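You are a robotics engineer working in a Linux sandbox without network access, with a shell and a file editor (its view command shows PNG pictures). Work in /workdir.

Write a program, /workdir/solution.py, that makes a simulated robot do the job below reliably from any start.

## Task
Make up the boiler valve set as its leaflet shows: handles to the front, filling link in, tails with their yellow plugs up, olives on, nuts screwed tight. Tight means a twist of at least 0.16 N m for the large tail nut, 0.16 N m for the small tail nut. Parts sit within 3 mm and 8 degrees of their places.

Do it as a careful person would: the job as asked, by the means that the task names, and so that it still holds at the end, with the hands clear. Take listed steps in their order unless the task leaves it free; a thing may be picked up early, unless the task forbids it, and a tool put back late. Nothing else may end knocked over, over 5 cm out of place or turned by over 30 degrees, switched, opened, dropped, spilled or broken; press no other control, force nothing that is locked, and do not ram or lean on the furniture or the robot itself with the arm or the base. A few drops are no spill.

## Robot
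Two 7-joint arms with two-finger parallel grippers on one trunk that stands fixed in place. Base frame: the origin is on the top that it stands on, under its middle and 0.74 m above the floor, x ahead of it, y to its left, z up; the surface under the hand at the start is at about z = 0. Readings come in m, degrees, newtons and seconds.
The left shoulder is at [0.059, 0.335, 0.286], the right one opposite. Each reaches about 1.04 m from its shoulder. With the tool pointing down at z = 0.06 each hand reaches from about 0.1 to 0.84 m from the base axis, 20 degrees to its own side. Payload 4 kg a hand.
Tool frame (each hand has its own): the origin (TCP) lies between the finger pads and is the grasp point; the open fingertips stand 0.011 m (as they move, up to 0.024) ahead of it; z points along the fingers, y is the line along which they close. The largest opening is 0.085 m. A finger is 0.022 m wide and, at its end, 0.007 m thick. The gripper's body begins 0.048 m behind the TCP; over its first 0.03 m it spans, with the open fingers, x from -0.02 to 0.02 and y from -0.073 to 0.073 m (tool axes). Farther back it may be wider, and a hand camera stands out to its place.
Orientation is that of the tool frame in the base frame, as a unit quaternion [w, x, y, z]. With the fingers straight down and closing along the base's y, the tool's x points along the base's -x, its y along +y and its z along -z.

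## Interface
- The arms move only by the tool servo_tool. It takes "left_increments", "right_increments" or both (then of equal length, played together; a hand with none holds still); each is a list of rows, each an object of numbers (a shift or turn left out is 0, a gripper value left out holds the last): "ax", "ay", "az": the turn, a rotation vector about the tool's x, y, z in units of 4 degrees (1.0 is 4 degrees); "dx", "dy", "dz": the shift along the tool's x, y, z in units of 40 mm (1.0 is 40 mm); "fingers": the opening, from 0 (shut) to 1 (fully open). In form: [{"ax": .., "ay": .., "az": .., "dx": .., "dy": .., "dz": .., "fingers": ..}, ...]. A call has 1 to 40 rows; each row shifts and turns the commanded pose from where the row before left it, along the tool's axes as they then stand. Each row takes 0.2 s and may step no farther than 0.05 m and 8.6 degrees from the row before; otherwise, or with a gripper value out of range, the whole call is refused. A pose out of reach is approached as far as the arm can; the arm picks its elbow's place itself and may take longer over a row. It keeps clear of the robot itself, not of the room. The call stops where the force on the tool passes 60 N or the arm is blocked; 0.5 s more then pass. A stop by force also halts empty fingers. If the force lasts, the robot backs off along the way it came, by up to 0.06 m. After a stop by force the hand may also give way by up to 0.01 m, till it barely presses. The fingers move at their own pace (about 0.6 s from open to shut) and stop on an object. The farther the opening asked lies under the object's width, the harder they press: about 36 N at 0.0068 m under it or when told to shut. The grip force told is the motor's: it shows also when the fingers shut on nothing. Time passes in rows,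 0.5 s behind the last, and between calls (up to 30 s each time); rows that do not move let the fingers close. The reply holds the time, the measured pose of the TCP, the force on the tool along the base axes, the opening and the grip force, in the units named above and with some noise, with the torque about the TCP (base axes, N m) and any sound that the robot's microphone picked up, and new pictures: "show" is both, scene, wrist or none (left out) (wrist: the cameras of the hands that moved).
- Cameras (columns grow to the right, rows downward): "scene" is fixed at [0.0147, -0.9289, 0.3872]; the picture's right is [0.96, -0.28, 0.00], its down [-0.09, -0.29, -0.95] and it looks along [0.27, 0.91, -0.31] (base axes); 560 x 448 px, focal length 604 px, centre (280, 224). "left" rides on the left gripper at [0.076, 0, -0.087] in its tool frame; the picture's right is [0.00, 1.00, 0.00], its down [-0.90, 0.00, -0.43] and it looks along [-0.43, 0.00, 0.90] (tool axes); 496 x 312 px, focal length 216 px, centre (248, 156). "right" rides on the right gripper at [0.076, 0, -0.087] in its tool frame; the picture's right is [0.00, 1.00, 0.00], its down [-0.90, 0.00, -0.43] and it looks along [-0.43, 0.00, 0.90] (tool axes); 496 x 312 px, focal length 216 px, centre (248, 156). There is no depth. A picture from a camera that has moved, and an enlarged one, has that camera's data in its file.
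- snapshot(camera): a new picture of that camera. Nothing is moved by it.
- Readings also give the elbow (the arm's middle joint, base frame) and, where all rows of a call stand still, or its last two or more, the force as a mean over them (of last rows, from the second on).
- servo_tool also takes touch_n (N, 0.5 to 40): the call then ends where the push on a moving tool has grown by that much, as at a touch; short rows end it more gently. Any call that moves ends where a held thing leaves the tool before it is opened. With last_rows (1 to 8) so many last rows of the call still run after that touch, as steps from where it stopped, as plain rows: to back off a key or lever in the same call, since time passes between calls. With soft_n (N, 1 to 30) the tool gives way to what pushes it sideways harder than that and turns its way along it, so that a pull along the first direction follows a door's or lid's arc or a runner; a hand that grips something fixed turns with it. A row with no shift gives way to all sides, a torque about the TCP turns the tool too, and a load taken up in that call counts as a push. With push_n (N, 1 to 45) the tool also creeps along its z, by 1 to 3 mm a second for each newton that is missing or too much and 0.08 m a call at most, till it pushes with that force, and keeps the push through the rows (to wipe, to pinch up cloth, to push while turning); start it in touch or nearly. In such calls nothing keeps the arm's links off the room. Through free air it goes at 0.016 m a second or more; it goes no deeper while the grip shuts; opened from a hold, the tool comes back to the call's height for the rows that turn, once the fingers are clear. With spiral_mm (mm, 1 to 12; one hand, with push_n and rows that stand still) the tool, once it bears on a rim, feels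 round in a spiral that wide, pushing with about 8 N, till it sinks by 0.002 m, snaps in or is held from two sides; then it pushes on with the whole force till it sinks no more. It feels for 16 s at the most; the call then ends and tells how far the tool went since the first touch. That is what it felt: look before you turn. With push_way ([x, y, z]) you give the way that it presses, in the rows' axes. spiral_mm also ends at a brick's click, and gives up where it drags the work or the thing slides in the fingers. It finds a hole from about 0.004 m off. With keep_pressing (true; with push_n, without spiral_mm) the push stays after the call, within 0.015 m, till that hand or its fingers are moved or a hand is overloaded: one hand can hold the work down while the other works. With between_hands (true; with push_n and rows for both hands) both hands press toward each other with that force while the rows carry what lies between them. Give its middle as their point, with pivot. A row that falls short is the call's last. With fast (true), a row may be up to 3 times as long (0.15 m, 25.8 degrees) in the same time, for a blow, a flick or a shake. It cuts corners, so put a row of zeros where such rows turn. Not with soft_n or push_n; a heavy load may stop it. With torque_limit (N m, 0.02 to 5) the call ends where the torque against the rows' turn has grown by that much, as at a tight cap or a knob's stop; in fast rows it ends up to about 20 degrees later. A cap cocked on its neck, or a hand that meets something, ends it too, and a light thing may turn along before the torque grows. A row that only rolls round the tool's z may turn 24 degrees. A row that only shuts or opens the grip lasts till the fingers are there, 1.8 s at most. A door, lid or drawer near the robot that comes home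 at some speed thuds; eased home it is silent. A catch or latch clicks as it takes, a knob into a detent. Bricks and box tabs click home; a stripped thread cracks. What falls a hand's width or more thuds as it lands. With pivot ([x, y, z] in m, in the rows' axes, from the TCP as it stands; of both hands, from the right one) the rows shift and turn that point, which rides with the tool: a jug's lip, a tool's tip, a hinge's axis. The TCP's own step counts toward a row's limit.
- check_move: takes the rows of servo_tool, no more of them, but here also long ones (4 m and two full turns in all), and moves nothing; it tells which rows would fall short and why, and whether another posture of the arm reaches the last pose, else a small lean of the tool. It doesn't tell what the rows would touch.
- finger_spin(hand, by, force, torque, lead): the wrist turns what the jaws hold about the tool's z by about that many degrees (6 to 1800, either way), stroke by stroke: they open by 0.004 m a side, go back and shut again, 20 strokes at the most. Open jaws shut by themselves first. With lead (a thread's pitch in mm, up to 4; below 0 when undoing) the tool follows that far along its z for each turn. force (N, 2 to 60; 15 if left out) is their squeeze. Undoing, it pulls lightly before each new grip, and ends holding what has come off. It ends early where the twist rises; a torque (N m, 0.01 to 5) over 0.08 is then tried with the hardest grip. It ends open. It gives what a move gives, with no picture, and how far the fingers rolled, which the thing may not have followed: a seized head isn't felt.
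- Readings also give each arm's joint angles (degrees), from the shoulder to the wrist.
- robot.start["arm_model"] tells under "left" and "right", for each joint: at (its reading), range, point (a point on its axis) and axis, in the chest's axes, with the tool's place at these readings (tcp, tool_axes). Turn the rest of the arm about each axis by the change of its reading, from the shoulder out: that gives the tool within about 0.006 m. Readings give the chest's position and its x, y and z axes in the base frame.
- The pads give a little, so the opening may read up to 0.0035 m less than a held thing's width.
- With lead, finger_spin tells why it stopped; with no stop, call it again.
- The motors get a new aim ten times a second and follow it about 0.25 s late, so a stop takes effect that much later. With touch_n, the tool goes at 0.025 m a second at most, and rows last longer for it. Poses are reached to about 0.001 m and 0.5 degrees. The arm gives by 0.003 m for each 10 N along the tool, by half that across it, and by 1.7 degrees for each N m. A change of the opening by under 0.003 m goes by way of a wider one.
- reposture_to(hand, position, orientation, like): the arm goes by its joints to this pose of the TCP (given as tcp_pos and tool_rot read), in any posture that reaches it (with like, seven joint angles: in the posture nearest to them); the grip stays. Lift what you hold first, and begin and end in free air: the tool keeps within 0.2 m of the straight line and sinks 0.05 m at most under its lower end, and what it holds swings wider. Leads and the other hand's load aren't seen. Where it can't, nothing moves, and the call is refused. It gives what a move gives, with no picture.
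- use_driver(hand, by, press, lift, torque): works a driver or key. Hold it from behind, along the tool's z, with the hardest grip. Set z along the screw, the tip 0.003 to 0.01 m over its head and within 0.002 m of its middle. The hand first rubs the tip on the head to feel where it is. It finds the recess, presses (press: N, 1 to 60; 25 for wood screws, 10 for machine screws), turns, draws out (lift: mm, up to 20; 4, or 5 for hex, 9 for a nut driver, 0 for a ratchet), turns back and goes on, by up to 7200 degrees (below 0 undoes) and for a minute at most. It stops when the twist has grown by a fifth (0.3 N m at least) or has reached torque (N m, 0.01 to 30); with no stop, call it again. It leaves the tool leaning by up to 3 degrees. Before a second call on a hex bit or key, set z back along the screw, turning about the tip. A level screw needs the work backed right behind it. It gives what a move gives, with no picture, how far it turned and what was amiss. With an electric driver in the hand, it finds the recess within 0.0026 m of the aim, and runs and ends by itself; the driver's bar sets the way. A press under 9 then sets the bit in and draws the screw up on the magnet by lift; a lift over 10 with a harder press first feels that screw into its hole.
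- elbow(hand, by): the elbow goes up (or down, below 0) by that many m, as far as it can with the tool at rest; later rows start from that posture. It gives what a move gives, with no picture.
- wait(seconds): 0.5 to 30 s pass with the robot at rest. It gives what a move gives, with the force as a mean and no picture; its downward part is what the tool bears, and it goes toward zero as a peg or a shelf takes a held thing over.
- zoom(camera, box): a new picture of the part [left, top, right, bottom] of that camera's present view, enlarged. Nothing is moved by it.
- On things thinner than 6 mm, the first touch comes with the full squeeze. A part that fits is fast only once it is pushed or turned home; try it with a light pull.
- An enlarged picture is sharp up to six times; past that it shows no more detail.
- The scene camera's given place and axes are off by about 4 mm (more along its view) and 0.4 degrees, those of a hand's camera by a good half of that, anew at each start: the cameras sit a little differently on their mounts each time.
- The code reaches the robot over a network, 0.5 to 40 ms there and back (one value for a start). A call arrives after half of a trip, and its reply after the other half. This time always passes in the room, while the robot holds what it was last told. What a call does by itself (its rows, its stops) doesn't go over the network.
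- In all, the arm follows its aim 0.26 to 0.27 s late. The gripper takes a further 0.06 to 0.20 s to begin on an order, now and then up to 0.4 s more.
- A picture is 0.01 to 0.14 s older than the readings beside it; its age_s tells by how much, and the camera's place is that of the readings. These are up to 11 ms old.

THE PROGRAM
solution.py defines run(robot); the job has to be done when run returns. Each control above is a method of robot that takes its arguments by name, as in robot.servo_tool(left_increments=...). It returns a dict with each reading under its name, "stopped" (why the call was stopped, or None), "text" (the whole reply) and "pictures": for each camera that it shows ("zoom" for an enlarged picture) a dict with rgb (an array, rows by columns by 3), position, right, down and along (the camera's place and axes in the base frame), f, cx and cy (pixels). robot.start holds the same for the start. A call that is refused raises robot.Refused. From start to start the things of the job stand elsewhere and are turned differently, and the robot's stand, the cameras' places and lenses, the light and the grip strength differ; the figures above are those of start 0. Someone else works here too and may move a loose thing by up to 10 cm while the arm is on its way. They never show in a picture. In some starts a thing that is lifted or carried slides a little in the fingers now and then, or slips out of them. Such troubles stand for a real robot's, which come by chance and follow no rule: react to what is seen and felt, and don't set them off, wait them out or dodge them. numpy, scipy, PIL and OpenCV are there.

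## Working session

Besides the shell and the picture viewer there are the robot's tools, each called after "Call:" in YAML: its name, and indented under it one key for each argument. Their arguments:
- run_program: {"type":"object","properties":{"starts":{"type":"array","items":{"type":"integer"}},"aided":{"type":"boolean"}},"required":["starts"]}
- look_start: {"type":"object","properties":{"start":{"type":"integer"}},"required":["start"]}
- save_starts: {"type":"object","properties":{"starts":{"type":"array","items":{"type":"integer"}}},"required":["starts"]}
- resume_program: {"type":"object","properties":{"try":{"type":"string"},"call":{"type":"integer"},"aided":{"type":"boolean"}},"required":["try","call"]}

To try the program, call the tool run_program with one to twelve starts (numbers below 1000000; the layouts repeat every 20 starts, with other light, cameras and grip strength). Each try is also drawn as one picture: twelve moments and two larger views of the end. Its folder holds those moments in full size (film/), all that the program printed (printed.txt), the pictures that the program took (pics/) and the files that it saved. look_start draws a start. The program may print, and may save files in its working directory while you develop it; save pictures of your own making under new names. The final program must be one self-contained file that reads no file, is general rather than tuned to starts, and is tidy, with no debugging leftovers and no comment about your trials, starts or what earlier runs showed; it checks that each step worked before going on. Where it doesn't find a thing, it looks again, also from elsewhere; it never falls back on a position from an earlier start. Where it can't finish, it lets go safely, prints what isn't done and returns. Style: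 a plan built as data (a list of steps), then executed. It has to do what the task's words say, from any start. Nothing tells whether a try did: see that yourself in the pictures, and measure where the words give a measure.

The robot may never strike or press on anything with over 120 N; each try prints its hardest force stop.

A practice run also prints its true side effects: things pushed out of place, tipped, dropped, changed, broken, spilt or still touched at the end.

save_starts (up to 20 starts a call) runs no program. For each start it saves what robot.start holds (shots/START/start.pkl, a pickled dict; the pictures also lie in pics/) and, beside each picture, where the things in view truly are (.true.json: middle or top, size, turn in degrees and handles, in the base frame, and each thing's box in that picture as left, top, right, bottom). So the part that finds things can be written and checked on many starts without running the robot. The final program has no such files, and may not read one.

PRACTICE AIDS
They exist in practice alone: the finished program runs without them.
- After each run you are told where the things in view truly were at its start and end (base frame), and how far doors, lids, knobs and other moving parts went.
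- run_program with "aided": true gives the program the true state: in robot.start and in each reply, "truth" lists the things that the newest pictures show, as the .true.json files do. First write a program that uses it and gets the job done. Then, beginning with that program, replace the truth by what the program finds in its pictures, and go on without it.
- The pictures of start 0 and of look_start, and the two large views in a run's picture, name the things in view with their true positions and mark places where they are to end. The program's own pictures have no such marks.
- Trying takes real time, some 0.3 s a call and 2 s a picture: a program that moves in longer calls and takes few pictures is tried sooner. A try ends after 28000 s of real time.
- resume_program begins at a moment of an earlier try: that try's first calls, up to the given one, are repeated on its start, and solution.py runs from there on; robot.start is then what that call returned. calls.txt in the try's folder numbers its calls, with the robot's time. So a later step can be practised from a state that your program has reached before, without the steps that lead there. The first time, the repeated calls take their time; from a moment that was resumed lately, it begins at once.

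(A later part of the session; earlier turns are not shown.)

```bash
cd /workdir && cat parts/55_strays.py
```

```text
# ---------------------------------------------------------------- parts that have fallen

LEVEL = (1, 1, 0, 0, 0, 1)
LINK_LYING = turn((0, 1, 0), 85)


def nut_flats(part):
    """The edges round a nut's flats, and for each point the normals of the two faces that meet there."""
    edges, faces = [], []
    for angle in range(0, 360, 60):
        corner, flat = heading(angle) * (part.width / np.sqrt(3) - 0.2 * MM), heading(angle + 30)
        edges.append(stroke(corner - UP * 5.5 * MM, corner - UP * 16 * MM, 5))
        faces += [(flat, heading(angle - 30))] * 5
        for depth, end in ((3.4 * MM, UP), (18.1 * MM, -UP)):
            middle, half = flat * part.width / 2 - UP * depth, heading(angle + 120) * part.width / 6
            edges.append(stroke(middle - half, middle + half, 3))
            faces += [(flat, end)] * 3
    return joined(edges), np.array(faces)


class Shape:
    """What a part shows from any side. Its round lengths are drawn with x towards the camera."""

    def __init__(self, part):
        self.middle, self.radius = -UP * part.length / 2, part.profile[-1][2] * MM if part.tall else part.width / 2
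        arc = circle(1.0, 16)
        facing = arc.only(arc.points[:, 0] > 0.3)
        edges = [circle(radius * MM, 14) for radius in part.rim]
        edges += [circle(radius * MM, 14).moved(-UP * part.length) for radius in part.foot_rim]
        in_rims = np.arange(14 * len(edges))
        for upper, lower, radius in np.array(part.profile) * MM:
            count = 2 + int((lower - upper) / 0.003)
            edges += [stroke((0, y, -upper - MM), (0, y, MM - lower), count) for y in (-radius, radius)]
        edges += [Outline(facing.points * radius - UP * depth, facing.ways) for depth, radius in np.array(part.steps) * MM]
        self.edges = joined(edges)
        self.on_flank = np.abs(self.edges.ways[:, 2]) > 0.5
        self.on_top, self.on_foot = (np.isin(np.arange(len(self.on_flank)), rim) for rim in (in_rims[:28], in_rims[28:]))
        colour, depth, radius = part.band
        self.band, self.handle = (colour, facing.points * radius * MM - UP * depth * MM), None
        self.flats = nut_flats(part) if part.family == "nut" else None
        self.floors = sorted({round(z - part.length, 4) for z in upright_heights(part)})
        if part.handle:
            out, half, below = part.handle
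            corners = product((-MM, MM), np.linspace(3 * MM - half, half - 3 * MM, 4), (-2.5 * MM, -8.5 * MM))
            self.handle = part.colour, np.array(list(corners)) + (out, 0, below)

    def likeness(self, views, point, blur):
        """A function that scores many poses near the point at once, forgiving errors of about `blur`."""
        fields = []
        for view in views:
            view = view.crop(point, 0.15, blur)
            masks = [mark and cv2.GaussianBlur(coloured(view.rgb, mark[0]).astype(np.float32), (0, 0), 1.0)
                     for mark in (self.band, self.handle)]
            fields.append((view, edge_field(view.rgb, 1.0), *masks))

        def score(tops, axes):
            axis, total = axes[:, :, 2], 0
            for view, edges, band, handle in fields:
                sight = unit(view.eye - tops - axes @ self.middle)
                side = unit(np.cross(axis, sight))
                frame = np.stack([np.cross(side, axis), side, axis], axis=1)
                broadside, _, end_on = (frame @ sight[..., None]).swapaxes(0, 1)
                on_top = np.clip(4 * end_on, 0, 1) if self.flats else np.clip(0.4 + 2 * end_on, 0.1, 1)
                weights = np.select([self.on_top, self.on_foot, self.on_flank], [on_top, np.clip(-4 * end_on, 0, 1), broadside], 1)
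                points, ways = self.edges.points @ frame, self.edges.ways @ frame
                if self.flats:
                    outline, faces = self.flats
                    points = np.hstack([points, outline.points @ axes.swapaxes(1, 2)])
                    ways = np.hstack([ways, outline.ways @ axes.swapaxes(1, 2)])
                    shown = np.einsum("efk,njk,nj->nef", faces, axes, sight, optimize=True).max(2)
                    weights = np.hstack([weights, np.clip(4 * shown, 0, 1)])
                follows = agreement(view, edges, tops[:, None] + points, ways)
                total = total + (follows * weights).sum(1) / weights.sum(1)
                total += 0.15 * view.sample(tops[:, None] + self.band[1] @ frame, band).mean(1)
                if self.handle:
                    spots = self.handle[1] @ axes.swapaxes(1, 2)
                    ahead, beside = np.moveaxis(spots @ frame[:, :2].swapaxes(1, 2), 2, 0)
                    hidden = (ahead < 0) & (np.abs(beside) < 0.013)
                    total += 0.25 * np.maximum(view.sample(tops[:, None] + spots, handle), 0.6 * hidden).mean(1)
            return total / len(views) + 30 * np.minimum(0, self.lowest(tops, axis) + 0.003)
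        return score

    def lowest(self, top, axis):
        """The height of the lowest point of the round lengths."""
        ends = np.minimum(top[..., 2], top[..., 2] + 2 * self.middle[2] * axis[..., 2])
        return ends - self.radius * np.hypot(axis[..., 0], axis[..., 1])

    def guesses(self, anchor, colour, count):
        """Random poses that put a mark of this colour at the anchor."""
        dice = np.random.default_rng(0)
        axes = Rotation.random(count, dice).as_matrix()
        marks = [self.band[1].mean(0) * (0, 0, 1)] if self.band[0] == colour else []
        if self.handle and self.handle[0] == colour:
            marks += [self.handle[1].mean(0) + (0, y, 0) for y in (-0.016, 0, 0, 0.016)]
        marks = dice.choice(marks, count)
        tops = anchor + dice.normal(size=(count, 3)) * 2 * MM - (axes @ marks[..., None])[..., 0]
        keep = self.lowest(tops, axes[:, :, 2]) > -0.008
        return tops[keep], axes[keep]

    def resting(self, place, tilts, floors, count):
        """Random poses near the place in which a small part rests on something level."""
        dice = np.random.default_rng(0)
        axes = Rotation.from_euler("ZX", np.c_[dice.uniform(0, 360, count), dice.choice(tilts, count)], degrees=True).as_matrix()
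        tops = place + dice.normal(size=(count, 3)) * 2 * MM - axes @ self.middle
        tops[:, 2] += dice.choice(floors, count) - self.lowest(tops, axes[:, :, 2])
        return tops, axes

    def refine(self, views, tops, axes, levels, free=(1, 1, 1, 1, 1, 1)):
        """Improves guessed poses by ever smaller random shifts and turns (along and about the base's axes, as far as
        they are `free`); a level is a blur in mm and how many poses to follow."""
        dice, lever, brood = np.random.default_rng(0), max(-self.middle[2], 0.012), 60
        for blur, count in levels:
            score = self.likeness(views, (tops + axes @ self.middle).mean(0), blur * MM)
            best = np.argsort(-score(tops, axes))[:count]
            tops, axes = tops[best], axes[best]
            for size in np.array([1.5, 1.2, 1.0, 0.7, 0.5, 0.3]) * blur * MM:
                steps = dice.normal(size=(len(tops), brood, 6)) * size * dice.uniform(0.2, 1, (len(tops), brood, 1)) * free
                steps[..., 3:] /= lever
                if all(free):
                    steps[..., 3:] += axes[:, None, :, 2] * dice.normal(size=(len(tops), brood, 1)) * size / lever * 2
                    steps[:, :12, 3:] = axes[:, None, :, 2] * np.radians(30) * np.arange(12)[:, None]
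                    steps[:, :12, :3] = 0
                steps[:, 0] = 0
                middles = ((tops + axes @ self.middle)[:, None] + steps[..., :3]).reshape(-1, 3)
                axes = Rotation.from_rotvec(steps[..., 3:].reshape(-1, 3)).as_matrix() @ np.repeat(axes, brood, axis=0)
                tops = middles - axes @ self.middle
                scores = score(tops, axes).reshape(-1, brood)
                best = scores.argmax(1) + np.arange(len(scores)) * brood
                tops, axes, scores = tops[best], axes[best], scores.max(1)
        return Sighting(tops[scores.argmax()], axes[scores.argmax()], float(scores.max()))


def blobs(views, colour):
    """The places of small patches of this colour that two of the views agree on."""
    rays = []
    for view in views:
        _, _, stats, middles = cv2.connectedComponentsWithStats(coloured(view.rgb, colour).astype(np.uint8))
        pixel = view.eye[2] / view.f
        fitting = (stats[:, 4] * pixel ** 2 > (3 * MM) ** 2) & (stats[:, 2:4].max(1) * pixel < 0.08)
        rays.append([(view.eye, ray) for ray in unit(view.rays(middles[fitting] + 0.5))])
    found = []
    for first, second in combinations(rays, 2):
        for (eye, ray), (other_eye, other_ray) in product(first, second):
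            reach = np.linalg.lstsq(np.c_[ray, -other_ray], other_eye - eye, rcond=None)[0]
            a, b = eye + reach[0] * ray, other_eye + reach[1] * other_ray
            if np.linalg.norm(a - b) < 0.005 and 0 < a[2] < 0.125:
                found.append((np.linalg.norm(a - b), (a + b) / 2))
    places = []
    for _, place in sorted(found, key=lambda each: each[0]):
        if all(np.linalg.norm(place - other) > 0.008 for other in places):
            places.append(place)
    return places


def distinct(found, part, least):
    """The sightings that are good enough, the best first and one for each place."""
    kept, middles = [], []
    for each in sorted(found, key=lambda each: -each.score):
        middle = each.top - each.axes[:, 2] * part.length / 2
        if each.score > least and all(np.linalg.norm(middle - other) > part.length / 4 + 0.012 for other in middles):
            kept.append(each)
            middles.append(middle)
    return kept


def tall_sightings(part, views, wanted):
    """Every pose in which a valve or a tail shows in these views; `wanted` tells which places count."""
    shape = Shape(part)
    anchors = [(place, colour) for colour in {part.band[0], part.colour} - {""} for place in blobs(views, colour) if wanted(place)]
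    anchors.sort(key=lambda anchor: -shape.refine(views, *shape.guesses(*anchor, 3000), [(1.8, 6)]).score)
    levels = (1.8, 60), (1.3, 12), (0.9, 4), (0.6, 2)
    found = [shape.refine(views, *shape.guesses(*anchor, 12000), levels) for anchor in anchors[:10]]
    return sorted(distinct(found, part, 0.5), key=lambda seen: seen.tilt < 20)


def examine(part, views, seen):
    """The exact pose of a valve or a tail from enlarged pictures; None if they do not bear the sighting out."""
    shape = Shape(part)
    exact = shape.refine(views, seen.top[None], seen.axes[None], [(1.5, 1), (1, 1), (0.6, 1), (0.4, 1)])
    colour, marks = shape.handle or (shape.band[0], rings(2, part.rim[1]).points)
    shown = max(coloured(view.sample(exact.top + marks[None] @ exact.axes.T), colour).mean() for view in views)
    return exact if exact.score > 0.5 and shown > 0.2 else None


def small_sightings(part, views, middle, wanted):
    """Every pose in which an olive or a nut seems to rest near the middle, judged first by what it would show on top."""
    long, wide = (0.013, part.width / np.sqrt(3)) if part.foot_rim else (part.length, 0.6 * part.width)
    side = joined([stroke((-0.4 * wide, y, 0), (0.4 * wide, y, 0)) for y in (-long / 2, long / 2)]
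                  + [stroke((x, -0.4 * long, 0), (x, 0.4 * long, 0)) for x in (-wide / 2, wide / 2) if part.foot_rim])
    attitudes = [(0, rings(*part.rim), [0], part.length), (90, side, range(0, 180, 10), part.width)]
    attitudes += [(180, rings(*part.foot_rim), [0], part.length)] if part.foot_rim else []
    shape, found = Shape(part), []
    for (tilt, outline, yaws, height), floor in product(attitudes, shape.floors):
        seen = (trace for trace in traces(outline, yaws, views, at_height(middle, floor + height), 0.15)
                if wanted(trace.top) and could_rest(part, views, at_height(trace.top, floor + part.length), np.eye(3)))
        for trace in islice(seen, 8):
            found.append(shape.refine(views, *shape.resting(trace.top, [tilt], [floor], 500), [(1.0, 4), (0.6, 2)], LEVEL))
    return distinct([seen for seen in found if could_rest(part, views, seen.top, seen.axes)], part, 0.38)[:12]


def identify(part, views, point):
    """The pose of the olive or nut at this point; None if there is none, or if another part fits better."""
    def best_rest(other):
        shape = Shape(other)
        rests = [shape.refine(views, *shape.resting(point, [tilt], shape.floors, 1500), [(1, 10), (0.6, 4), (0.35, 2)], LEVEL)
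                 for tilt in (0, 90, 180)[:3 if other.foot_rim else 2]]
        return max((rest for rest in rests if could_rest(other, views, rest.top, rest.axes)), key=lambda rest: rest.score,
                   default=Sighting(point, np.eye(3), 0))

    shape, seen = Shape(part), best_rest(part)
    askew = shape.refine(views, *shape.resting(point, range(180 if part.foot_rim else 90), shape.floors, 6000),
                         [(1.2, 30), (0.8, 10), (0.5, 3), (0.35, 2)])
    if askew.score > seen.score + 0.08 and abs(wrap(askew.tilt, 180)) > 15 and could_rest(part, views, askew.top, askew.axes):
        seen = askew
    if seen.score < 0.47:
        return None
    rivals = [make(size) for make in (nut, olive)[:1 if part.foot_rim else 2] for size in ("large", "small")]
    beaten = any(best_rest(rival).score + 0.15 * (rival.family != part.family) > seen.score for rival in rivals if rival != part)
    return None if beaten else seen


def link_side():
    """The link as it shows when it lies on its side, with its x down."""
    lines = [(-4.8, 5, -8.4, 15, -8.4), (-4.8, 5, 8.4, 15, 8.4), (-9.7, 5, 0, 15, 0), (0, 17.5, 5, 24, 5), (0, 17.5, -5, 23, -5),
             (0, 26, 4.8, 31, 3.1), (0, 32, 2.5, 35.5, -1), (0, 36.1, -2, 37.8, -7), (0, 28, -10, 28, -15), (0, 38, -9, 38, -15),
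             (0, 25.5, -17.5, 25.5, -24.5), (0, 40.5, -17.5, 40.5, -24.5), (0, 28, -27, 28, -32), (0, 38, -27, 38, -32)]
    arc = circle(1.0, 40)
    arc = arc.only(arc.points[:, 0] < -0.4)
    pieces = []
    for way in (-1, 1):
        pieces += [stroke((x, way * y, z), (x, way * end_y, end_z), 2 + int(np.hypot(end_y - y, end_z - z) / 0.002))
                   for x, y, z, end_y, end_z in np.array(lines) * MM]
        pieces += [stroke(np.array([-9.7, 16 * way, 0]) * MM, np.array([-4.8, 16 * way, z]) * MM, 5) for z in (-8.4, 8.4)]
        pieces.append(Outline(arc.points * 9.8 * MM, arc.ways).moved((0, 4 * MM * way, 0), turn((1, 0, 0), 90)))
        pieces.append(Outline(arc.points[::2] * 7.5 * MM, arc.ways[::2]).moved(np.array([0, 33 * way, -16.5]) * MM))
    return joined(pieces)


def link_sightings(views, middle):
    """Every pose in which the link seems to stand or lie near the middle."""
    standing = [seen for z in upright_heights(LINK) for seen in candidates(LINK, views, at_height(middle, z), 0.15)]
    side = link_side().moved(0, LINK_LYING)
    lying = [Sighting(seen.top, seen.axes @ LINK_LYING, seen.score) for floor in SUPPORTS
             for seen in islice(traces(side, range(-180, 180, 5), views, at_height(middle, floor + 0.0095), 0.15), 3)]
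    return sorted(distinct(standing, LINK, 0.22)[:3] + distinct(lying, LINK, 0.22)[:2], key=lambda seen: -seen.score)


def examine_link(views, seen):
    """The link's exact pose from enlarged pictures; None if they do not bear the sighting out."""
    attitude, outline, heights = ((LINK_LYING, link_side(), [floor + 0.0095 for floor in SUPPORTS]) if seen.tilt > 45 else
                                  (np.eye(3), link_outline(), upright_heights(LINK)))
    fits = (match_level(views, outline.moved(0, attitude), at_height(seen.top, z), 0.005, seen.yaw, 6) for z in heights)
    place, yaw, score = max(fits, key=lambda fit: fit[2])
    return Sighting(place, turn(UP, yaw) @ attitude, score) if score > 0.28 else None


def clear_spot(view, wish):
    """The barest patch of table near the wished place, and no nearer to the wall."""
    plan = Plan(view, at_height(wish, 0.0), (0.16, 0.2), 2 * MM)
    red, green, blue = np.moveaxis(cv2.GaussianBlur(plan.rgb, (0, 0), 1.0), -1, 0)
    bare = plan.seen & (green > red) & (green > 0.97 * blue) & (np.linalg.norm(plan.edges, axis=-1) < 0.3)
    room = distance_transform_edt(np.pad(bare, 1))[1:-1, 1:-1] * plan.step
    offsets = (plan.points - wish)[..., :2]
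    worth = np.minimum(room, 0.06) - 0.25 * np.linalg.norm(offsets, axis=-1) - 0.5 * np.maximum(offsets[..., 0] - 0.01, 0)
    return plan.points.reshape(-1, 3)[worth.argmax()]
```

```bash
cd /workdir && sed -n 1,340p parts/60_job.py
```

```text
# ---------------------------------------------------------------- the job

@dataclass(frozen=True)
class Step:
    part: Part
    station: int

    def __str__(self):
        return f"{self.part.name} at place {self.station + 1}"


VALVES = (valve("large", "red"), valve("small", "red"), valve("small", "blue"), valve("large", "blue"))
SIZES = ("large", "small", "small", "large")
PLAN = ([Step(part, station) for station, part in enumerate(VALVES)] + [Step(LINK, 2)]
        + [Step(make(size), station) for make in (tail, olive, nut) for station, size in enumerate(SIZES)])

ATTEMPTS = 8
PALM = 0.0481
RUN_DOWN, NUT_TIGHT_TOP = 1380, 0.1132
TORQUES = (0.25, 0.25, 0.22, 0.22, 0.2, 0.2)
LOOK_POINT = np.array([0.03, 0.0, 0.062])
LOOKOUTS = ((0.34, 0.24), (0.26, 0.33), (0.34, 0.42))
CALIBRATION_POSES = ((180, 0.13, -0.02), (90, 0.17, -0.01), (0, 0.13, -0.02), (0, 0.2, 0.04), (-80, 0.17, -0.01))
NUDGES = np.array([(0, 0, 0), (-1.5, 0, 0), (1.5, 0, 0), (0, 1.2, 0), (0, -1.2, 0), (-3, 0, 0), (3, 0, 0)]) * MM
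# How much narrower than a part the fingers may close on it, and how far the hand may lean to stand it on the table.
SLACK = {"valve": 0.007, "link": 0.0035, "tail": 0.0035, "olive": 0.0015, "nut": 0.0035}
LEANS = {"valve": (-55, 55), "link": (-40, 55), "tail": (-55, 55), "olive": (-28, 55), "nut": (-28, 55)}
# Boxes (x, y from the jig; half sizes; height) that cover the wall, the leaning leaflet and the crate.
SURROUNDINGS = ((0.6, 0, 0.2, 2, 2), (0.29, -0.04, 0.12, 0.25, 0.07), (0.305, -0.04, 0.1, 0.25, 0.14),
                (0.32, -0.04, 0.08, 0.25, 0.21), (0.34, -0.04, 0.065, 0.25, 0.27), (0.1, -0.8, 0.3, 0.28, 0.055))


@dataclass
class Grip:
    """Where the TCP goes to take a part, the tool's axes, and how wide the part is there."""
    place: np.ndarray
    axes: np.ndarray
    width: float

    def unlike(self, other):
        """About how far the fingers stand from where they do in the other grip."""
        fingers = np.linalg.norm(self.axes[:, 2] - other.axes[:, 2])
        closing = np.linalg.norm(np.cross(self.axes[:, 1], other.axes[:, 1]))
        return np.linalg.norm(self.place - other.place) + 0.04 * fingers + 0.03 * closing


@dataclass
class Hold:
    """A held part with its top and axes in the tool's frame."""
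    part: Part
    place: np.ndarray
    axes: np.ndarray

    def balls(self):
        radius = 0.03 if self.part.handle else self.part.width / 2
        depths = self.part.length / 2 + max(self.part.length / 2 - radius, 0) * np.linspace(-1, 1, 5)
        return np.c_[self.place - depths[:, None] * self.axes[:, 2], np.full(5, radius)]


def grip_at(tips, axes, floor, width):
    """The grip that brings the fingertips here. Where they would touch the floor, their lower corners come nearer."""
    slope = axes[2, 0]
    lowest = floor + FINGER_WIDTH / 2 * abs(slope) + MM
    if abs(slope) > 0.15:
        tips = tips + axes[:, 0] * np.clip(max(lowest - tips[2], 0) / slope, -0.006, 0.006)
    return Grip(at_height(tips, max(tips[2], lowest)) - axes[:, 2] * fingertip(width), axes, width)


def opening_for(grip):
    """Wide enough for a hexagon's corners too."""
    return min(1.16 * grip.width + 0.01, FULL_OPENING)


def standing_pitch(axis):
    """The pitch at which the hand holds a part upright whose axis lies this way in the tool's frame."""
    return float(np.degrees(np.arctan2(axis[0], -axis[2])))


def fallen_grips(part, seen, axes):
    """The grips that a hand with these axes has on a part in any pose, the one nearest to its top first."""
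    axis, fingers = seen.axes[:, 2], axes[:, 2]
    if part.family == "link":
        collars = seen.top - axis * COLLARS_DEPTH
        floor = seen.top[2] - 0.0095 if seen.tilt > 45 else min(seen.top[2] - 0.025, SUPPORTS[-1])
        return [grip_at(collars + fingers * 0.008, axes, floor, COLLARS_WIDTH)]
    floor = max(Shape(part).lowest(seen.top, axis), 0) + 0.5 * MM
    if not part.tall:
        return [grip_at(seen.top - axis * 0.55 * part.length + fingers * 0.004, axes, floor, part.width)]
    along, back = axis @ fingers, FINGER_WIDTH / 2 * abs(axis @ axes[:, 0])
    return [grip_at(seen.top - axis * (cover + 0.007 * along - back) + fingers * 0.007, axes, floor, width)
            for cover, width in part.grips[:0 if along > 0.5 else 1 if along < -0.5 else None]]


def fits_fingers(part, opening):
    """Whether fingers at this opening can be holding the part."""
    return opening > part.width - SLACK[part.family]


class Job:
    def __init__(self, robot):
        shared = {"reply": robot.start}
        self.left, self.right = Arm(robot, "left", shared), Arm(robot, "right", shared)
        self.jig = self.origin = None
        self.tops = [(JIG_TOP, circle(radius - 0.3 * MM)) for radius in HOLE_RADII]
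        self.hold = None
        self.surveys, self.benches = {}, {}
        self.taken, self.failed, self.in_doubt = [], [], set()
        self.falls = {step.part: [] for step in PLAN}

    def debug(self, *what):
        pass

    # getting about

    def park(self, arm):
        place = np.array([0.40, 0.55 * arm.way, 0.32])
        if apart(arm.tcp, place) > 0.01:
            arm.cross(place, down(0), FULL_OPENING / 2)

    def take_turn(self, arm):
        self.park(self.left if arm is self.right else self.right)

    def picture_from(self, arm, x, y):
        arm.cross(arm.lookout(x, y), down(0, 15), None if self.hold else FULL_OPENING)
        return arm.picture()

    def find_jig(self, arm):
        for x, y in ((0.3, 0.0), (0.36, 0.1), (0.36, -0.1), (0.24, 0.0)):
            jig = spot_jig(self.picture_from(arm, x, y), self.tops)
            if jig is not None:
                self.jig = jig
                return
        raise Trouble("the jig is not to be seen")

    def get_ready(self, arm):
        """Finds the jig, and how this hand's camera sits, from views of the jig's holes."""
        self.take_turn(arm)
        for left in reversed(range(3)):
            try:
                if self.jig is None:
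                    self.find_jig(arm)
                views = []
                for yaw, height, offset in CALIBRATION_POSES:
                    yaw *= -arm.way
                    go = arm.move if views else arm.cross
                    go(at_height(self.jig.middle + heading(yaw) * offset, height), down(yaw), FULL_OPENING)
                    views.append(arm.picture())
                arm.mount, self.jig = calibrate(views, self.jig)
                self.origin = self.jig.middle if self.origin is None else self.origin
                return
            except Trouble:
                self.jig = None
                if not left:
                    raise

    def room(self, place, axes, width):
        """The least gap that the hand and its load keep from the surroundings, the jig and what stands in it."""
        balls = np.vstack([hand_balls(width)] + ([self.hold.balls()] if self.hold else []))
        middles, radii = place + balls[:, :3] @ axes.T, balls[:, 3]
        boxes = [(self.origin[0] + x, self.origin[1] + y, *size) for x, y, *size in SURROUNDINGS]
        for station, (height, _) in enumerate(self.tops):
            boxes += [(*self.jig.hole(station)[:2], *size)
                      for size in ((0.024, 0.04, JIG_TOP), (0.035, 0.018, min(height, PORT_TOP)), (0.012, 0.012, height))]
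        boxes = np.array(boxes)[:, None]
        outside = np.dstack([np.abs(middles[:, :2] - boxes[..., :2]) - boxes[..., 2:4], middles[:, 2] - boxes[..., 4]])
        gaps = np.linalg.norm(np.maximum(outside, 0), axis=-1) - radii
        return min(gaps.min(), (middles[:, 2] - radii)[balls[:, 2] < -0.04].min())

    def carry(self, arm, place, axes, lowest):
        """Takes the held part over to the place, no higher than it takes to keep clear."""
        for height in np.arange(lowest, 0.31, 0.015):
            path = arm.line(at_height(place, height), axes, 0.015, start=(at_height(arm.aim[0], height), arm.aim[1]))
            if min(self.room(*pose, arm.width) for pose in path) > -MM:
                break
        self.debug("carry", arm, self.hold.part, None, (height - lowest) * 1000)
        arm.travel(place, axes, height)
        self.check_hold(arm)

    def bench(self, arm, near=None):
        """A bare patch of table behind the board on this arm's side; the last one, if the part to be moved is there."""
        if near is None or arm not in self.benches or apart(near, self.benches[arm]) > 0.06:
            wish = at_height(self.origin + (0.22, 0.375 * arm.way - 0.02, 0), 0.0)
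            self.benches[arm] = clear_spot(self.picture_from(arm, *wish[:2]), wish)
        return self.benches[arm]

    # finding

    def find(self, arm, part, thorough):
        """Place, yaw and grip of an upright part of this kind, from a close look. A fallen one is first stood up."""
        for _ in range(5):
            for seen, examined in self.likely(arm, part, thorough):
                failures = len(self.failures(seen.top))
                if seen.tilt < 10 and failures < (4 if examined else 2):
                    found = self.look_closely(arm, part, seen) or examined and (seen.top, seen.yaw)
                    if found and (grip := self.usual_grip(arm, part, *found)):
                        return *found, grip
                if examined and failures < 6 and self.rescue(arm, part, seen):
                    break
            else:
                raise Missing(f"the {part.name} is not to be seen" + " standing on its board" * (not thorough))
        raise Trouble(f"the {part.name} does not stand up")

    def failures(self, top):
        return [grip for place, grip in self.failed if np.linalg.norm(place - top) < 0.01]

    def best_grip(self, options, top):
        """Of grips with their costs, the cheapest that is unlike those that have failed at this place; or None."""
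        def cost(option):
            return option[0] + sum(70 * np.exp(-(option[1].unlike(other) / 0.018) ** 2) for other in self.failures(top))

        return min(options, key=cost)[1] if options else None

    def usual_grip(self, arm, part, place, yaw):
        """The best grip from above in which an upright part can be fitted; None if none has reach and room."""
        outward = arm.outward(place)
        first, step, wish = {"valve": (outward + np.clip(wrap(yaw - outward), -165, 165), 360, 0), "link": (yaw + 90, 180, 90),
                             "nut": (yaw, 60, outward)}.get(part.family, (0, 30, 0))
        floor = SUPPORTS[-1] if abs(place[2] - part.waiting) < MM else place[2] - part.length
        options = []
        for facing in first + np.arange(0, 360, step):
            pitch = arm.least_pitch(place, facing, 20 if part.family == "nut" else 34)
            if pitch is not None:
                axes = down(facing, pitch)
                grip = grip_at(place + (axes[:, 2] - UP) * part.cover / 2, axes, floor, part.width)
                if self.room(grip.place, axes, part.width + 0.012) > -0.004:
                    options.append((abs(wrap(facing - wish)) / 4 + abs(pitch) / 2, grip))
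        return self.best_grip(options, place)

    def look_closely(self, arm, part, seen):
        grip = self.usual_grip(arm, part, seen.top, seen.yaw if part is LINK else 0)
        if grip is None or self.room(seen.top - grip.axes @ LOOK_POINT, grip.axes, part.width + 0.02) < -0.004:
            return None
        arm.cross(seen.top - grip.axes @ LOOK_POINT, grip.axes, part.width + 0.02)
        view = arm.close_up(seen.top, 0.045 if part.family in ("valve", "link") else 0.03)
        found = recognise(view, part, seen.top, seen.yaw, 0.008)
        self.debug("confirm", arm, part, None, (seen.top * 1000, found))
        return found

    def likely(self, arm, part, thorough):
        """Sightings of such a part, and whether each was examined: where one fell, on its board, there once more, and
        then ever farther afield. Unless the search is thorough, it leaves out all but the board and falls at the jig."""
        def around(points):
            return ((seen, True) for point in points for seen in self.strays(arm, part, point))

        way = 1 if part.family in ("valve", "link") else -1
        falls = [point for point in self.falls[part] if thorough or abs(point[1] - self.jig.middle[1]) < 0.15]
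        board = ((seen, False) for _ in range(2) for seen in self.surveyed(arm, part, way))
        afield = [self.origin + (x, y * way, 0) for y in (0.3, 0.08, 0.5, -0.14) for x in (0, 0.18, -0.18) if thorough]
        return chain(around(falls[:3]), board, around(afield))

    def surveyed(self, arm, part, way):
        """Where such a part may stand on the board on this side. Pictures in which none was found are not kept."""
        if way not in self.surveys:
            self.surveys[way] = [self.picture_from(arm, x, y * way) for x, y in LOOKOUTS]
            self.taken = []
        for seen in candidates(part, self.surveys[way], np.array([0.33, 0.33 * way, part.waiting]), (0.22, 0.3)):
            if self.is_loose(part, seen.top) and all(apart(seen.top, gone) > 0.008 for gone in self.taken):
                yield seen
        self.surveys.pop(way, None)

    def note_fall(self, part, point):
        self.falls[part] = [point] + [fall for fall in self.falls[part] if apart(fall, point) > 0.05]
        self.surveys = {}

    def is_loose(self, part, point):
        """Whether such a part here would not be one of those already fitted."""
        return point[2] < 0.03 or all(apart(point, self.jig.hole(station)) > 0.04
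                                      for station, (height, _) in enumerate(self.tops) if height > part.fitted - 0.003)

    def inspect(self, arm, point, radius):
        """Enlarged pictures of the point from three sides."""
        views = []
        for dx, dy in ((-0.03, 0.14), (-0.18, 0.0), (-0.03, -0.14)):
            place = arm.lookout(point[0] + dx, point[1] + dy)
            arm.cross(place, down(0, 15 if point[0] > place[0] else 0), FULL_OPENING)
            views.append(arm.close_up(point, radius))
        return views

    def strays(self, arm, part, point):
        """Parts of this kind near the point in whatever pose, each borne out by a second look."""
        def wanted(place):
            return self.is_loose(part, place)

        views = self.inspect(arm, at_height(point, 0.03), 0.125)
        found = (link_sightings(views, point) if part.family == "link" else
                 tall_sightings(part, views, wanted) if part.tall else small_sightings(part, views, point, wanted))
        self.debug("strays", arm, part, None, (point * 1000, [(s.top * 1000, round(s.tilt), round(s.score, 2)) for s in found]))
        for seen in found:
            middle = seen.top - seen.axes[:, 2] * part.length / 2
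            views = self.inspect(arm, middle, 0.06 if part.length > 0.03 else 0.02 + part.length / 2)
            seen = (examine_link(views, seen) if part.family == "link" else
                    examine(part, views, seen) if part.tall else identify(part, views, middle))
            self.debug("examined", arm, part, None, seen and (seen.top * 1000, round(seen.tilt), round(seen.score, 2)))
            if seen and seen.tilt < 10:
                height = min(upright_heights(part), key=lambda z: abs(z - seen.top[2]))
                seen.top[2] = height if abs(height - seen.top[2]) < 0.004 else seen.top[2]
            if seen and wanted(seen.top):
                yield seen

    # handling

    def take(self, arm, part, top, axes, grip, approach):
        """Comes in on the part from the approach, feeling its way, shuts the fingers and eases the part off its seat."""
        self.failed.append((top, grip))
        blocked = arm.move(approach, step=0.01, touch_n=6) if np.linalg.norm(arm.aim[0] - approach) > MM else False
        touched = blocked or arm.move(grip.place + UP * MM, step=0.005, touch_n=6)
        if touched and np.linalg.norm(arm.tcp - grip.place) > min(0.006, part.cover / 2):
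            raise Trouble(f"something is in the way of the {part.name}")
        if touched:
            arm.move(arm.aim[0] + UP * MM)
        else:
            arm.settle(grip.place, grip.axes, 0.6 * MM)
        opening = arm.fingers(0)
        if not fits_fingers(part, opening) or opening > 1.2 * grip.width:
            self.failed.append((top, grip))
            self.note_fall(part, top)
            raise Trouble(f"the fingers did not close on the {part.name}")
        self.failed.pop()
        self.taken.append(top)
        tcp, tool = arm.pose()
        self.hold = Hold(part, tool.T @ (top - tcp) * (1, 0, 1), tool.T @ axes)
        self.debug("gripped", arm, part, self.hold)
        if part.family == "olive":
            arm.move(arm.aim[0] + UP * 0.004, step=0.4 * MM)
        arm.move(arm.aim[0] + UP * 0.014, step=0.005, touch_n=6 if part.family == "valve" else 3.5)
        self.check_hold(arm)

    def check_hold(self, arm):
        if not fits_fingers(self.hold.part, arm.width):
            raise Trouble(f"the {self.hold.part.name} slipped out of the fingers")

    def pick(self, arm, part, place, yaw, grip):
        above = grip.place + UP * (part.cover + 0.006)
        opening = part.width + (0.02 if part.length > 0.03 else 0.012)
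        if apart(arm.aim[0], above) > 0.06:
            arm.cross(above + UP * 0.04, grip.axes, opening)
        arm.travel(above, grip.axes, above[2], opening)
        yaw = yaw if part.family == "valve" else bearing(grip.axes[:, 0]) - 90 * (part is LINK)
```

```bash
cd /workdir && sed -n 340,700p parts/60_job.py
```

```text
        yaw = yaw if part.family == "valve" else bearing(grip.axes[:, 0]) - 90 * (part is LINK)
        self.take(arm, part, place, turn(UP, yaw), grip, above)

    def measure_slide(self, arm):
        """Sees how far the held part has slid down in the fingers and notes its new place. False if it is not seen."""
        part, (tcp, axes) = self.hold.part, arm.pose()
        least, most = -4, min(part.cover / MM, 28)
        top = tcp + axes @ self.hold.place - UP * (least + most) / 2 * MM
        view = arm.close_up(top, 0.045 if part.family == "link" else 0.025)
        best, score = match([view], outline_of(part), lambda rows: (top - rows * MM * UP, (axes @ self.hold.axes)[None]),
                            [(most - least) / 2])
        self.debug("slide", arm, part, None, (best[0] + (least + most) / 2, score))
        if score > 0.33:
            self.hold.place = axes.T @ (top - best[0] * MM * UP - tcp)
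        return score > 0.33

    def rescue_grip(self, arm, part, seen):
        """The best grip on a fallen part: with room, unlike those that failed, and leaning so as to turn it upright."""
        axis = seen.axes[:, 2]
        yaws = (seen.yaw + np.arange(0, 360, {"link": 180, "nut": 60}.get(part.family, 30)) if abs(axis[2]) > 0.95
                else (bearing(axis), bearing(axis) + 180))
        options = []
        for yaw, pitch in product(yaws, range(-28, 55, 2)):
            if not arm.reaches(seen.top, yaw, pitch):
                continue
            needed = standing_pitch(axis @ down(yaw, pitch))
            short = abs(needed - np.clip(needed, *LEANS[part.family]))
            for rank, grip in enumerate(fallen_grips(part, seen, down(yaw, pitch))):
                cost = (45 + 10 * rank if short else needed ** 2 / 125) if part.tall else short * (1 + 4 * (part is LINK))
                cost += pitch ** 2 / 125 + abs(wrap(yaw - arm.outward(seen.top))) / 20
                room = self.room(grip.place, grip.axes, opening_for(grip))
                if room > -0.02:
                    options.append((cost + 8 * max(0, 4 - room / MM), grip))
        return self.best_grip(options, seen.top)

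    def rescue(self, arm, part, seen):
        """Takes a fallen part to the bench and turns it upright there, or nearer to that. False if it is out of reach."""
        grip = self.rescue_grip(arm, part, seen)
        if grip is None:
            return False
        bench = self.bench(arm, seen.top)
        approach = grip.place - grip.axes[:, 2] * 0.04
        arm.cross(at_height(approach, CROSSING), grip.axes, opening_for(grip))
        self.debug("rescue", arm, part, None, (grip.place * 1000, round(bearing(grip.axes[:, 0])), round(np.degrees(np.arcsin(grip.axes[2, 0])))))
        self.take(arm, part, seen.top, seen.axes, grip, approach)
        self.set_down(arm, bench)
        return True

    def pose_on(self, arm, bench):
        """The hand's pose that has the held part on the bench as nearly upright as the hand can lean; a long part
        stands or else lies flat. Tells also whether it stands."""
        part, axis = self.hold.part, self.hold.axes[:, 2]
        needed = standing_pitch(axis)
        pitch, yaws = np.clip(needed, *LEANS[part.family]), arm.yaw + np.arange(-180, 180, 10)
        if part.tall and abs(needed - pitch) > 4:
            pitch, yaws = needed - 90 * np.sign(needed), [90 * arm.way * np.sign(needed)]
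        upright = abs(down(0, pitch)[2] @ axis)
        middle = at_height(bench, upright * part.length / 2 + np.sqrt(max(0, 1 - upright ** 2)) * part.width / 2)

        def pose(yaw):
            return middle - down(yaw, pitch) @ (self.hold.place - axis * part.length / 2), down(yaw, pitch)

        def cost(yaw):
            cramped = max(0, 0.01 - self.room(*pose(yaw), arm.width + 0.02)) / MM
            return 1000 * (not arm.reaches(pose(yaw)[0], yaw, pitch)) + 20 * cramped + abs(wrap(yaw - arm.yaw))

        return *pose(min(yaws, key=cost)), upright > 0.9

    def measure_sag(self, arm):
        """Sees how far a long part that is held aslant has swung and slid in the fingers, and notes its new pose."""
        part, (tcp, tool) = self.hold.part, arm.pose()
        middle = tcp + tool @ (self.hold.place - self.hold.axes[:, 2] * part.length / 2)
        swings, slides = np.array(list(product(np.arange(-45, 46, 1.5), np.arange(-4, 18)))).T
        turns, pivot = from_rotvec(swings[:, None] * (0, 1, 0)), np.array([0, 0, fingertip(part.width) - 0.008])
        axes = turns @ self.hold.axes
        places = pivot + turns @ (self.hold.place - pivot) - slides[:, None] * MM * axes[:, :, 2]
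        scores = Shape(part).likeness([arm.close_up(middle, 0.06)], middle, 0.7 * MM)(tcp + places @ tool.T, tool @ axes)
        best = np.argmax(scores - 0.002 * np.abs(swings))
        self.debug("sag", arm, part, self.hold, (swings[best], slides[best], round(scores[best], 2)))
        self.hold = Hold(part, places[best], axes[best])

    def set_down(self, arm, bench):
        part = self.hold.part
        rest, axes, stands = self.pose_on(arm, bench)
        self.carry(arm, rest + UP * (0.05 if part.handle and not stands else 0.025), axes, part.waiting + part.length + 0.03)
        if part.tall and stands and standing_pitch(self.hold.axes[:, 2]) < -15:
            self.measure_sag(arm)
            rest, axes, _ = self.pose_on(arm, bench)
            arm.move(rest + UP * 0.025, axes)
        self.debug("lower", arm, part, self.hold)
        arm.move(rest - UP * 0.008, step=0.003, touch_n=3)
        self.debug("set down", arm, part, self.hold, (round(standing_pitch(self.hold.axes[:, 2])), round(bearing(axes[:, 0])), (arm.tcp - rest) * 1000))
        self.hold = None
        self.note_fall(part, bench)
        width = arm.width
        arm.play([], width + 0.004, rest=3)
        arm.fingers(width + 0.02)
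        self.withdraw(arm)

    def withdraw(self, arm):
        """Draws the fingers back from what is between them, and takes the hand up."""
        arm.move(arm.aim[0] - arm.aim[1][:, 2] * 0.045, step=0.015)
        arm.move(at_height(arm.aim[0], max(arm.aim[0][2], 0.22)), step=0.025)

    def let_go(self, arm, part):
        """After trouble: sets a part that is still held down on the bench, and takes the hand up."""
        arm.aim, self.surveys = arm.pose(), {}
        arm.play([], rest=3)
        if self.hold and fits_fingers(part, arm.width):
            if not arm.move(arm.aim[0] + UP * max(0.0, 0.225 - arm.aim[0][2]), step=0.005, touch_n=15):
                self.check_hold(arm)
                self.set_down(arm, self.bench(arm))
        if self.hold:
            self.hold = None
            self.note_fall(part, arm.tcp)
        if arm.tcp[2] < 0.215:
            if arm.reading("gripper_force") > 8:
                arm.fingers(arm.width + 0.01)
            self.withdraw(arm)

    # fitting

    def target(self, step):
        """The middle of the opening or the top that takes this step's part, and its outline."""
        if step.part.family == "link":
            middle = (self.jig.hole(2) + self.jig.hole(3)) / 2 + heading(self.jig.yaw) * PORT_BEHIND
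            return at_height(middle, PORT_TOP), joined(rings(*PORT_RIM).moved((0, y, 0)) for y in (-0.033, 0.033))
        height, outline = self.tops[step.station]
        return at_height(self.jig.hole(step.station), height), outline

    def pose_over(self, point, gap, yaw):
        """The hand's pose that holds the part upright with its foot this far above the point."""
        axes = turn(UP, yaw) @ self.hold.axes.T
        return point + UP * (self.hold.part.length + gap) - axes @ self.hold.place, axes

    def sight_target(self, arm, step):
        """Brings the part near its place and looks at that closely. Gives the place and the yaw for the part."""
        part = step.part
        clear = 0.14 if part.tall else max(0.115, *(height for height, _ in self.tops)) + 0.012
        for again in (False, True):
            if again:
                self.find_jig(arm)
            point, outline = self.target(step)
            yaw = self.jig.yaw + 90 * (part.family == "nut")
            place, axes = self.pose_over(at_height(point - heading(yaw) * 0.04, clear), 0, yaw)
            self.carry(arm, place, axes, place[2])
            view = arm.close_up(point, 0.05 if part.family == "link" else 0.025)
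            point, seen_yaw, score = match_level([view], outline, point, 0.006, self.jig.yaw, 4 * (part.family == "link"))
            self.debug("target", arm, part, self.hold, (point * 1000, seen_yaw, score))
            if score > 0.4:
                yaw = seen_yaw if part.family == "link" else yaw
                arm.move(*self.pose_over(at_height(point, clear), 0, yaw))
                return point, yaw
        raise Trouble(f"the place for the {part.name} is not to be seen")

    def fit(self, arm, step):
        """Lowers the held part into its place; where it meets the rim, tries again a little to one side."""
        part = step.part
        point, yaw = self.sight_target(arm, step)
        depth = point[2] + part.length - part.fitted
        on_tail = part.family in ("olive", "nut")
        for nudge in NUDGES:
            self.check_hold(arm)
            if not self.measure_slide(arm) and on_tail and nudge.any():
                raise Trouble(f"the {part.name} sits askew in the fingers")
            arm.move(*self.pose_over(point, 0.014, yaw), step=0.01)
            hover, axes = self.pose_over(point + turn(UP, yaw) @ nudge, 0.005, yaw)
            arm.move(hover + UP * MM, step=0.004)
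            arm.settle(hover, axes, 0.4 * MM)
            self.debug("hover", arm, part, self.hold)
            for force in (5, 8, 12):
                poses = [arm.aim]
                if part.family == "olive" and force == 5:
                    poses += arm.line(arm.aim[0] - UP * 0.016, step=1.2 * MM)
                poses += arm.line(at_height(arm.aim[0], hover[2] - depth - 0.008), step=0.003, start=poses[-1])
                arm.play(poses[1:], touch_n=force)
                self.check_hold(arm)
                sunk = hover[2] - 0.005 - arm.tcp[2]
                self.debug("down", arm, part, None, (depth - sunk) * 1000)
                if sunk < 0.004 or depth - sunk < (0.009 if on_tail else 0.002):
                    break
            if depth - sunk < (0.012 if on_tail else 0.004):
                self.hold = None
                arm.fingers(part.width + 0.008)
                return point, yaw
            arm.move(at_height(arm.aim[0], hover[2] + 0.006), step=0.005, touch_n=15)
        raise Trouble(f"the {part.name} does not go home")

    def is_seated(self, arm, step, point):
        """Whether a look from above shows the valve, link or tail standing home over this point."""
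        part = step.part
        top = at_height(point, part.fitted)
        axes = down(self.jig.yaw + 90 * (part.family == "link"))
        place = top - axes @ LOOK_POINT
        arm.move(at_height(arm.aim[0], max(arm.aim[0][2], place[2])), step=0.02)
        arm.travel(place, axes, arm.aim[0][2], part.width + 0.02)
        found = recognise(arm.close_up(top, 0.045), part, top, self.jig.yaw, 0.008)
        self.debug("seated", arm, part, None, found and ((found[0] - top) * 1000, found[1] - self.jig.yaw))
        return bool(found) and apart(found[0], top) < (0.005 if part.family == "tail" else 0.002) and (
            abs(wrap(found[1] - self.jig.yaw)) < 7)

    def feels(self, arm, part, point):
        """Whether the fingers, going down astride the tail under this point, feel the olive or nut round its foot."""
        height, axes = (0.1055, down(self.jig.yaw, -28)) if part.family == "olive" else (0.111, down(self.jig.yaw))
        grip = at_height(point, height) - axes[:, 2] * fingertip(part.width)
        arm.travel(at_height(grip, max(arm.aim[0][2], 0.145)), axes, 0.145)
        arm.move(grip, step=0.005, touch_n=5)
        felt = fits_fingers(part, arm.fingers(0))
        self.debug("felt", arm, part, None, felt)
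        if felt and part.family == "nut":
            arm.play(arm.rolling(arm.yaw - 35, 5), rest=1, torque_limit=TORQUES[0])
        arm.fingers(part.width + 0.008)
        arm.move(at_height(arm.aim[0], 0.205), step=0.02)
        return felt

    def found_in_place(self, arm, step):
        """After trouble at the jig: the place and yaw of the step's part if it is there after all, else None."""
        part = step.part
        point, outline = self.target(step)
        if part.family not in ("olive", "nut"):
            axes = down(self.jig.yaw + 90 * (part.family == "link"))
            arm.cross(at_height(point, CROSSING), axes, part.width + 0.02)
            return (point, self.jig.yaw) if self.is_seated(arm, step, point) else None
        arm.cross(point + UP * 0.055, down(self.jig.yaw), part.width + 0.01)
        point, _, score = match_level([arm.close_up(point, 0.025)], outline, point, 0.006)
        if score < 0.4:
            self.find_jig(arm)
            raise Trouble(f"the place for the {part.name} is not to be seen")
        return (point, arm.yaw) if self.feels(arm, part, point) else None

    def tighten(self, arm, part, top, yaw):
        """Screws the nut down stroke by stroke, with the tail between the fingers, and then slowly up to the torque."""
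        opening, turned, met, torques = part.width + 0.006, 0.0, False, list(TORQUES)
        while torques:
            slow = met or turned > RUN_DOWN - 30
            start = self.jig.yaw + 100 if slow else arm.outward(top) + 120
            start += wrap(yaw - start, 60)
            high = top - UP * (PALM - 0.028)
            arm.play(arm.line(high, down(yaw), step=0.015), opening)
            arm.play(arm.rolling(start) + arm.line(top - UP * (PALM - 0.005), start=(high, down(start)), step=0.012))
            arm.settle(top - UP * (PALM - 0.002), down(start), 0.6 * MM)
            arm.move(at_height(arm.aim[0], arm.aim[0][2] + top[2] - PALM - 1.5 * MM * slow - arm.tcp[2]))
            arm.fingers(0)
            end = start - (100 if slow else min(240, RUN_DOWN - turned))
            stop = arm.play(arm.rolling(end, 3 if slow else 20), rest=1, torque_limit=torques.pop(0) if slow else TORQUES[0])
            met, on_nut, yaw = "torque" in (stop or ""), arm.width > part.width - 0.003, arm.yaw
            turned += start - yaw
            self.debug("stroke", arm, part, None, (round(turned), (stop or "")[:70]))
            arm.fingers(opening)
            if slow and met and on_nut:
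                break
        else:
            raise Trouble(f"the {part.name} does not come tight")
        arm.move(at_height(top, 0.205), step=0.02)
        point = at_height(top, NUT_TIGHT_TOP)
        place, _, score = match_level([arm.close_up(point, 0.025)], outline_of(part), point, 0.005)
        self.debug("tight", arm, part, None, ((place - point) * 1000, score))
        if score > 0.3 and apart(place, point) > 2 * MM:
            raise Trouble(f"the {part.name} binds before it is down")

    # the steps

    def attempt(self, arm, step, thorough):
        part = step.part
        self.take_turn(arm)
        placed = self.found_in_place(arm, step) if step in self.in_doubt else None
        self.in_doubt.discard(step)
        if not placed:
            self.pick(arm, part, *self.find(arm, part, thorough))
            placed = self.fit(arm, step)
            if not (part.family == "nut" or (self.feels(arm, part, placed[0]) if part.family == "olive"
                                             else self.is_seated(arm, step, placed[0]))):
                self.note_fall(part, placed[0])
                raise Trouble(f"the {part.name} is not in its place")
        if part.family == "nut":
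            self.tighten(arm, part, *placed)
        elif part.tall:
            self.tops[step.station] = (part.fitted, outline_of(part))

    def carry_out(self, step, thorough):
        """Does the step, and again as long as it fails and the part is to be had. True if it is done."""
        arm = self.left if step.part.family == "valve" or step.part is LINK and thorough else self.right
        self.failed = []
        for _ in range(ATTEMPTS if thorough else ATTEMPTS // 2):
            try:
                self.attempt(arm, step, thorough)
                return True
            except Trouble as trouble:
                print(f"{step}: {trouble}")
                self.debug("trouble", arm, step.part, None, trouble)
                if apart(arm.tcp, self.jig.hole(step.station)) < 0.08:
                    self.in_doubt.add(step)
                self.recover(arm, step.part)
                if isinstance(trouble, Missing):
                    break
        return False

    def recover(self, arm, part):
        for _ in range(3):
            try:
                return self.let_go(arm, part)
            except Trouble as trouble:
                print(f"while letting go: {trouble}")


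def run(robot):
    """Works through the plan. Within one of the leaflet's stages, a step whose part has gone astray waits till last."""
    job = Job(robot)
    left_to_do = list(PLAN)
    try:
        for arm in (job.right, job.left):
            job.get_ready(arm)
        for family, stage in groupby(PLAN, key=lambda step: step.part.family):
            for thorough, step in product((False, True, True), stage):
                if step in left_to_do and job.carry_out(step, thorough):
                    left_to_do.remove(step)
            if any(step.part.family == family for step in left_to_do):
                break
    except Trouble as trouble:
        print(trouble)
    for arm in (job.left, job.right):
        try:
            job.park(arm)
        except Trouble as trouble:
            print(trouble)
    print("Not done: " + ", ".join(map(str, left_to_do)) if left_to_do else "The valve set is made up.")
```

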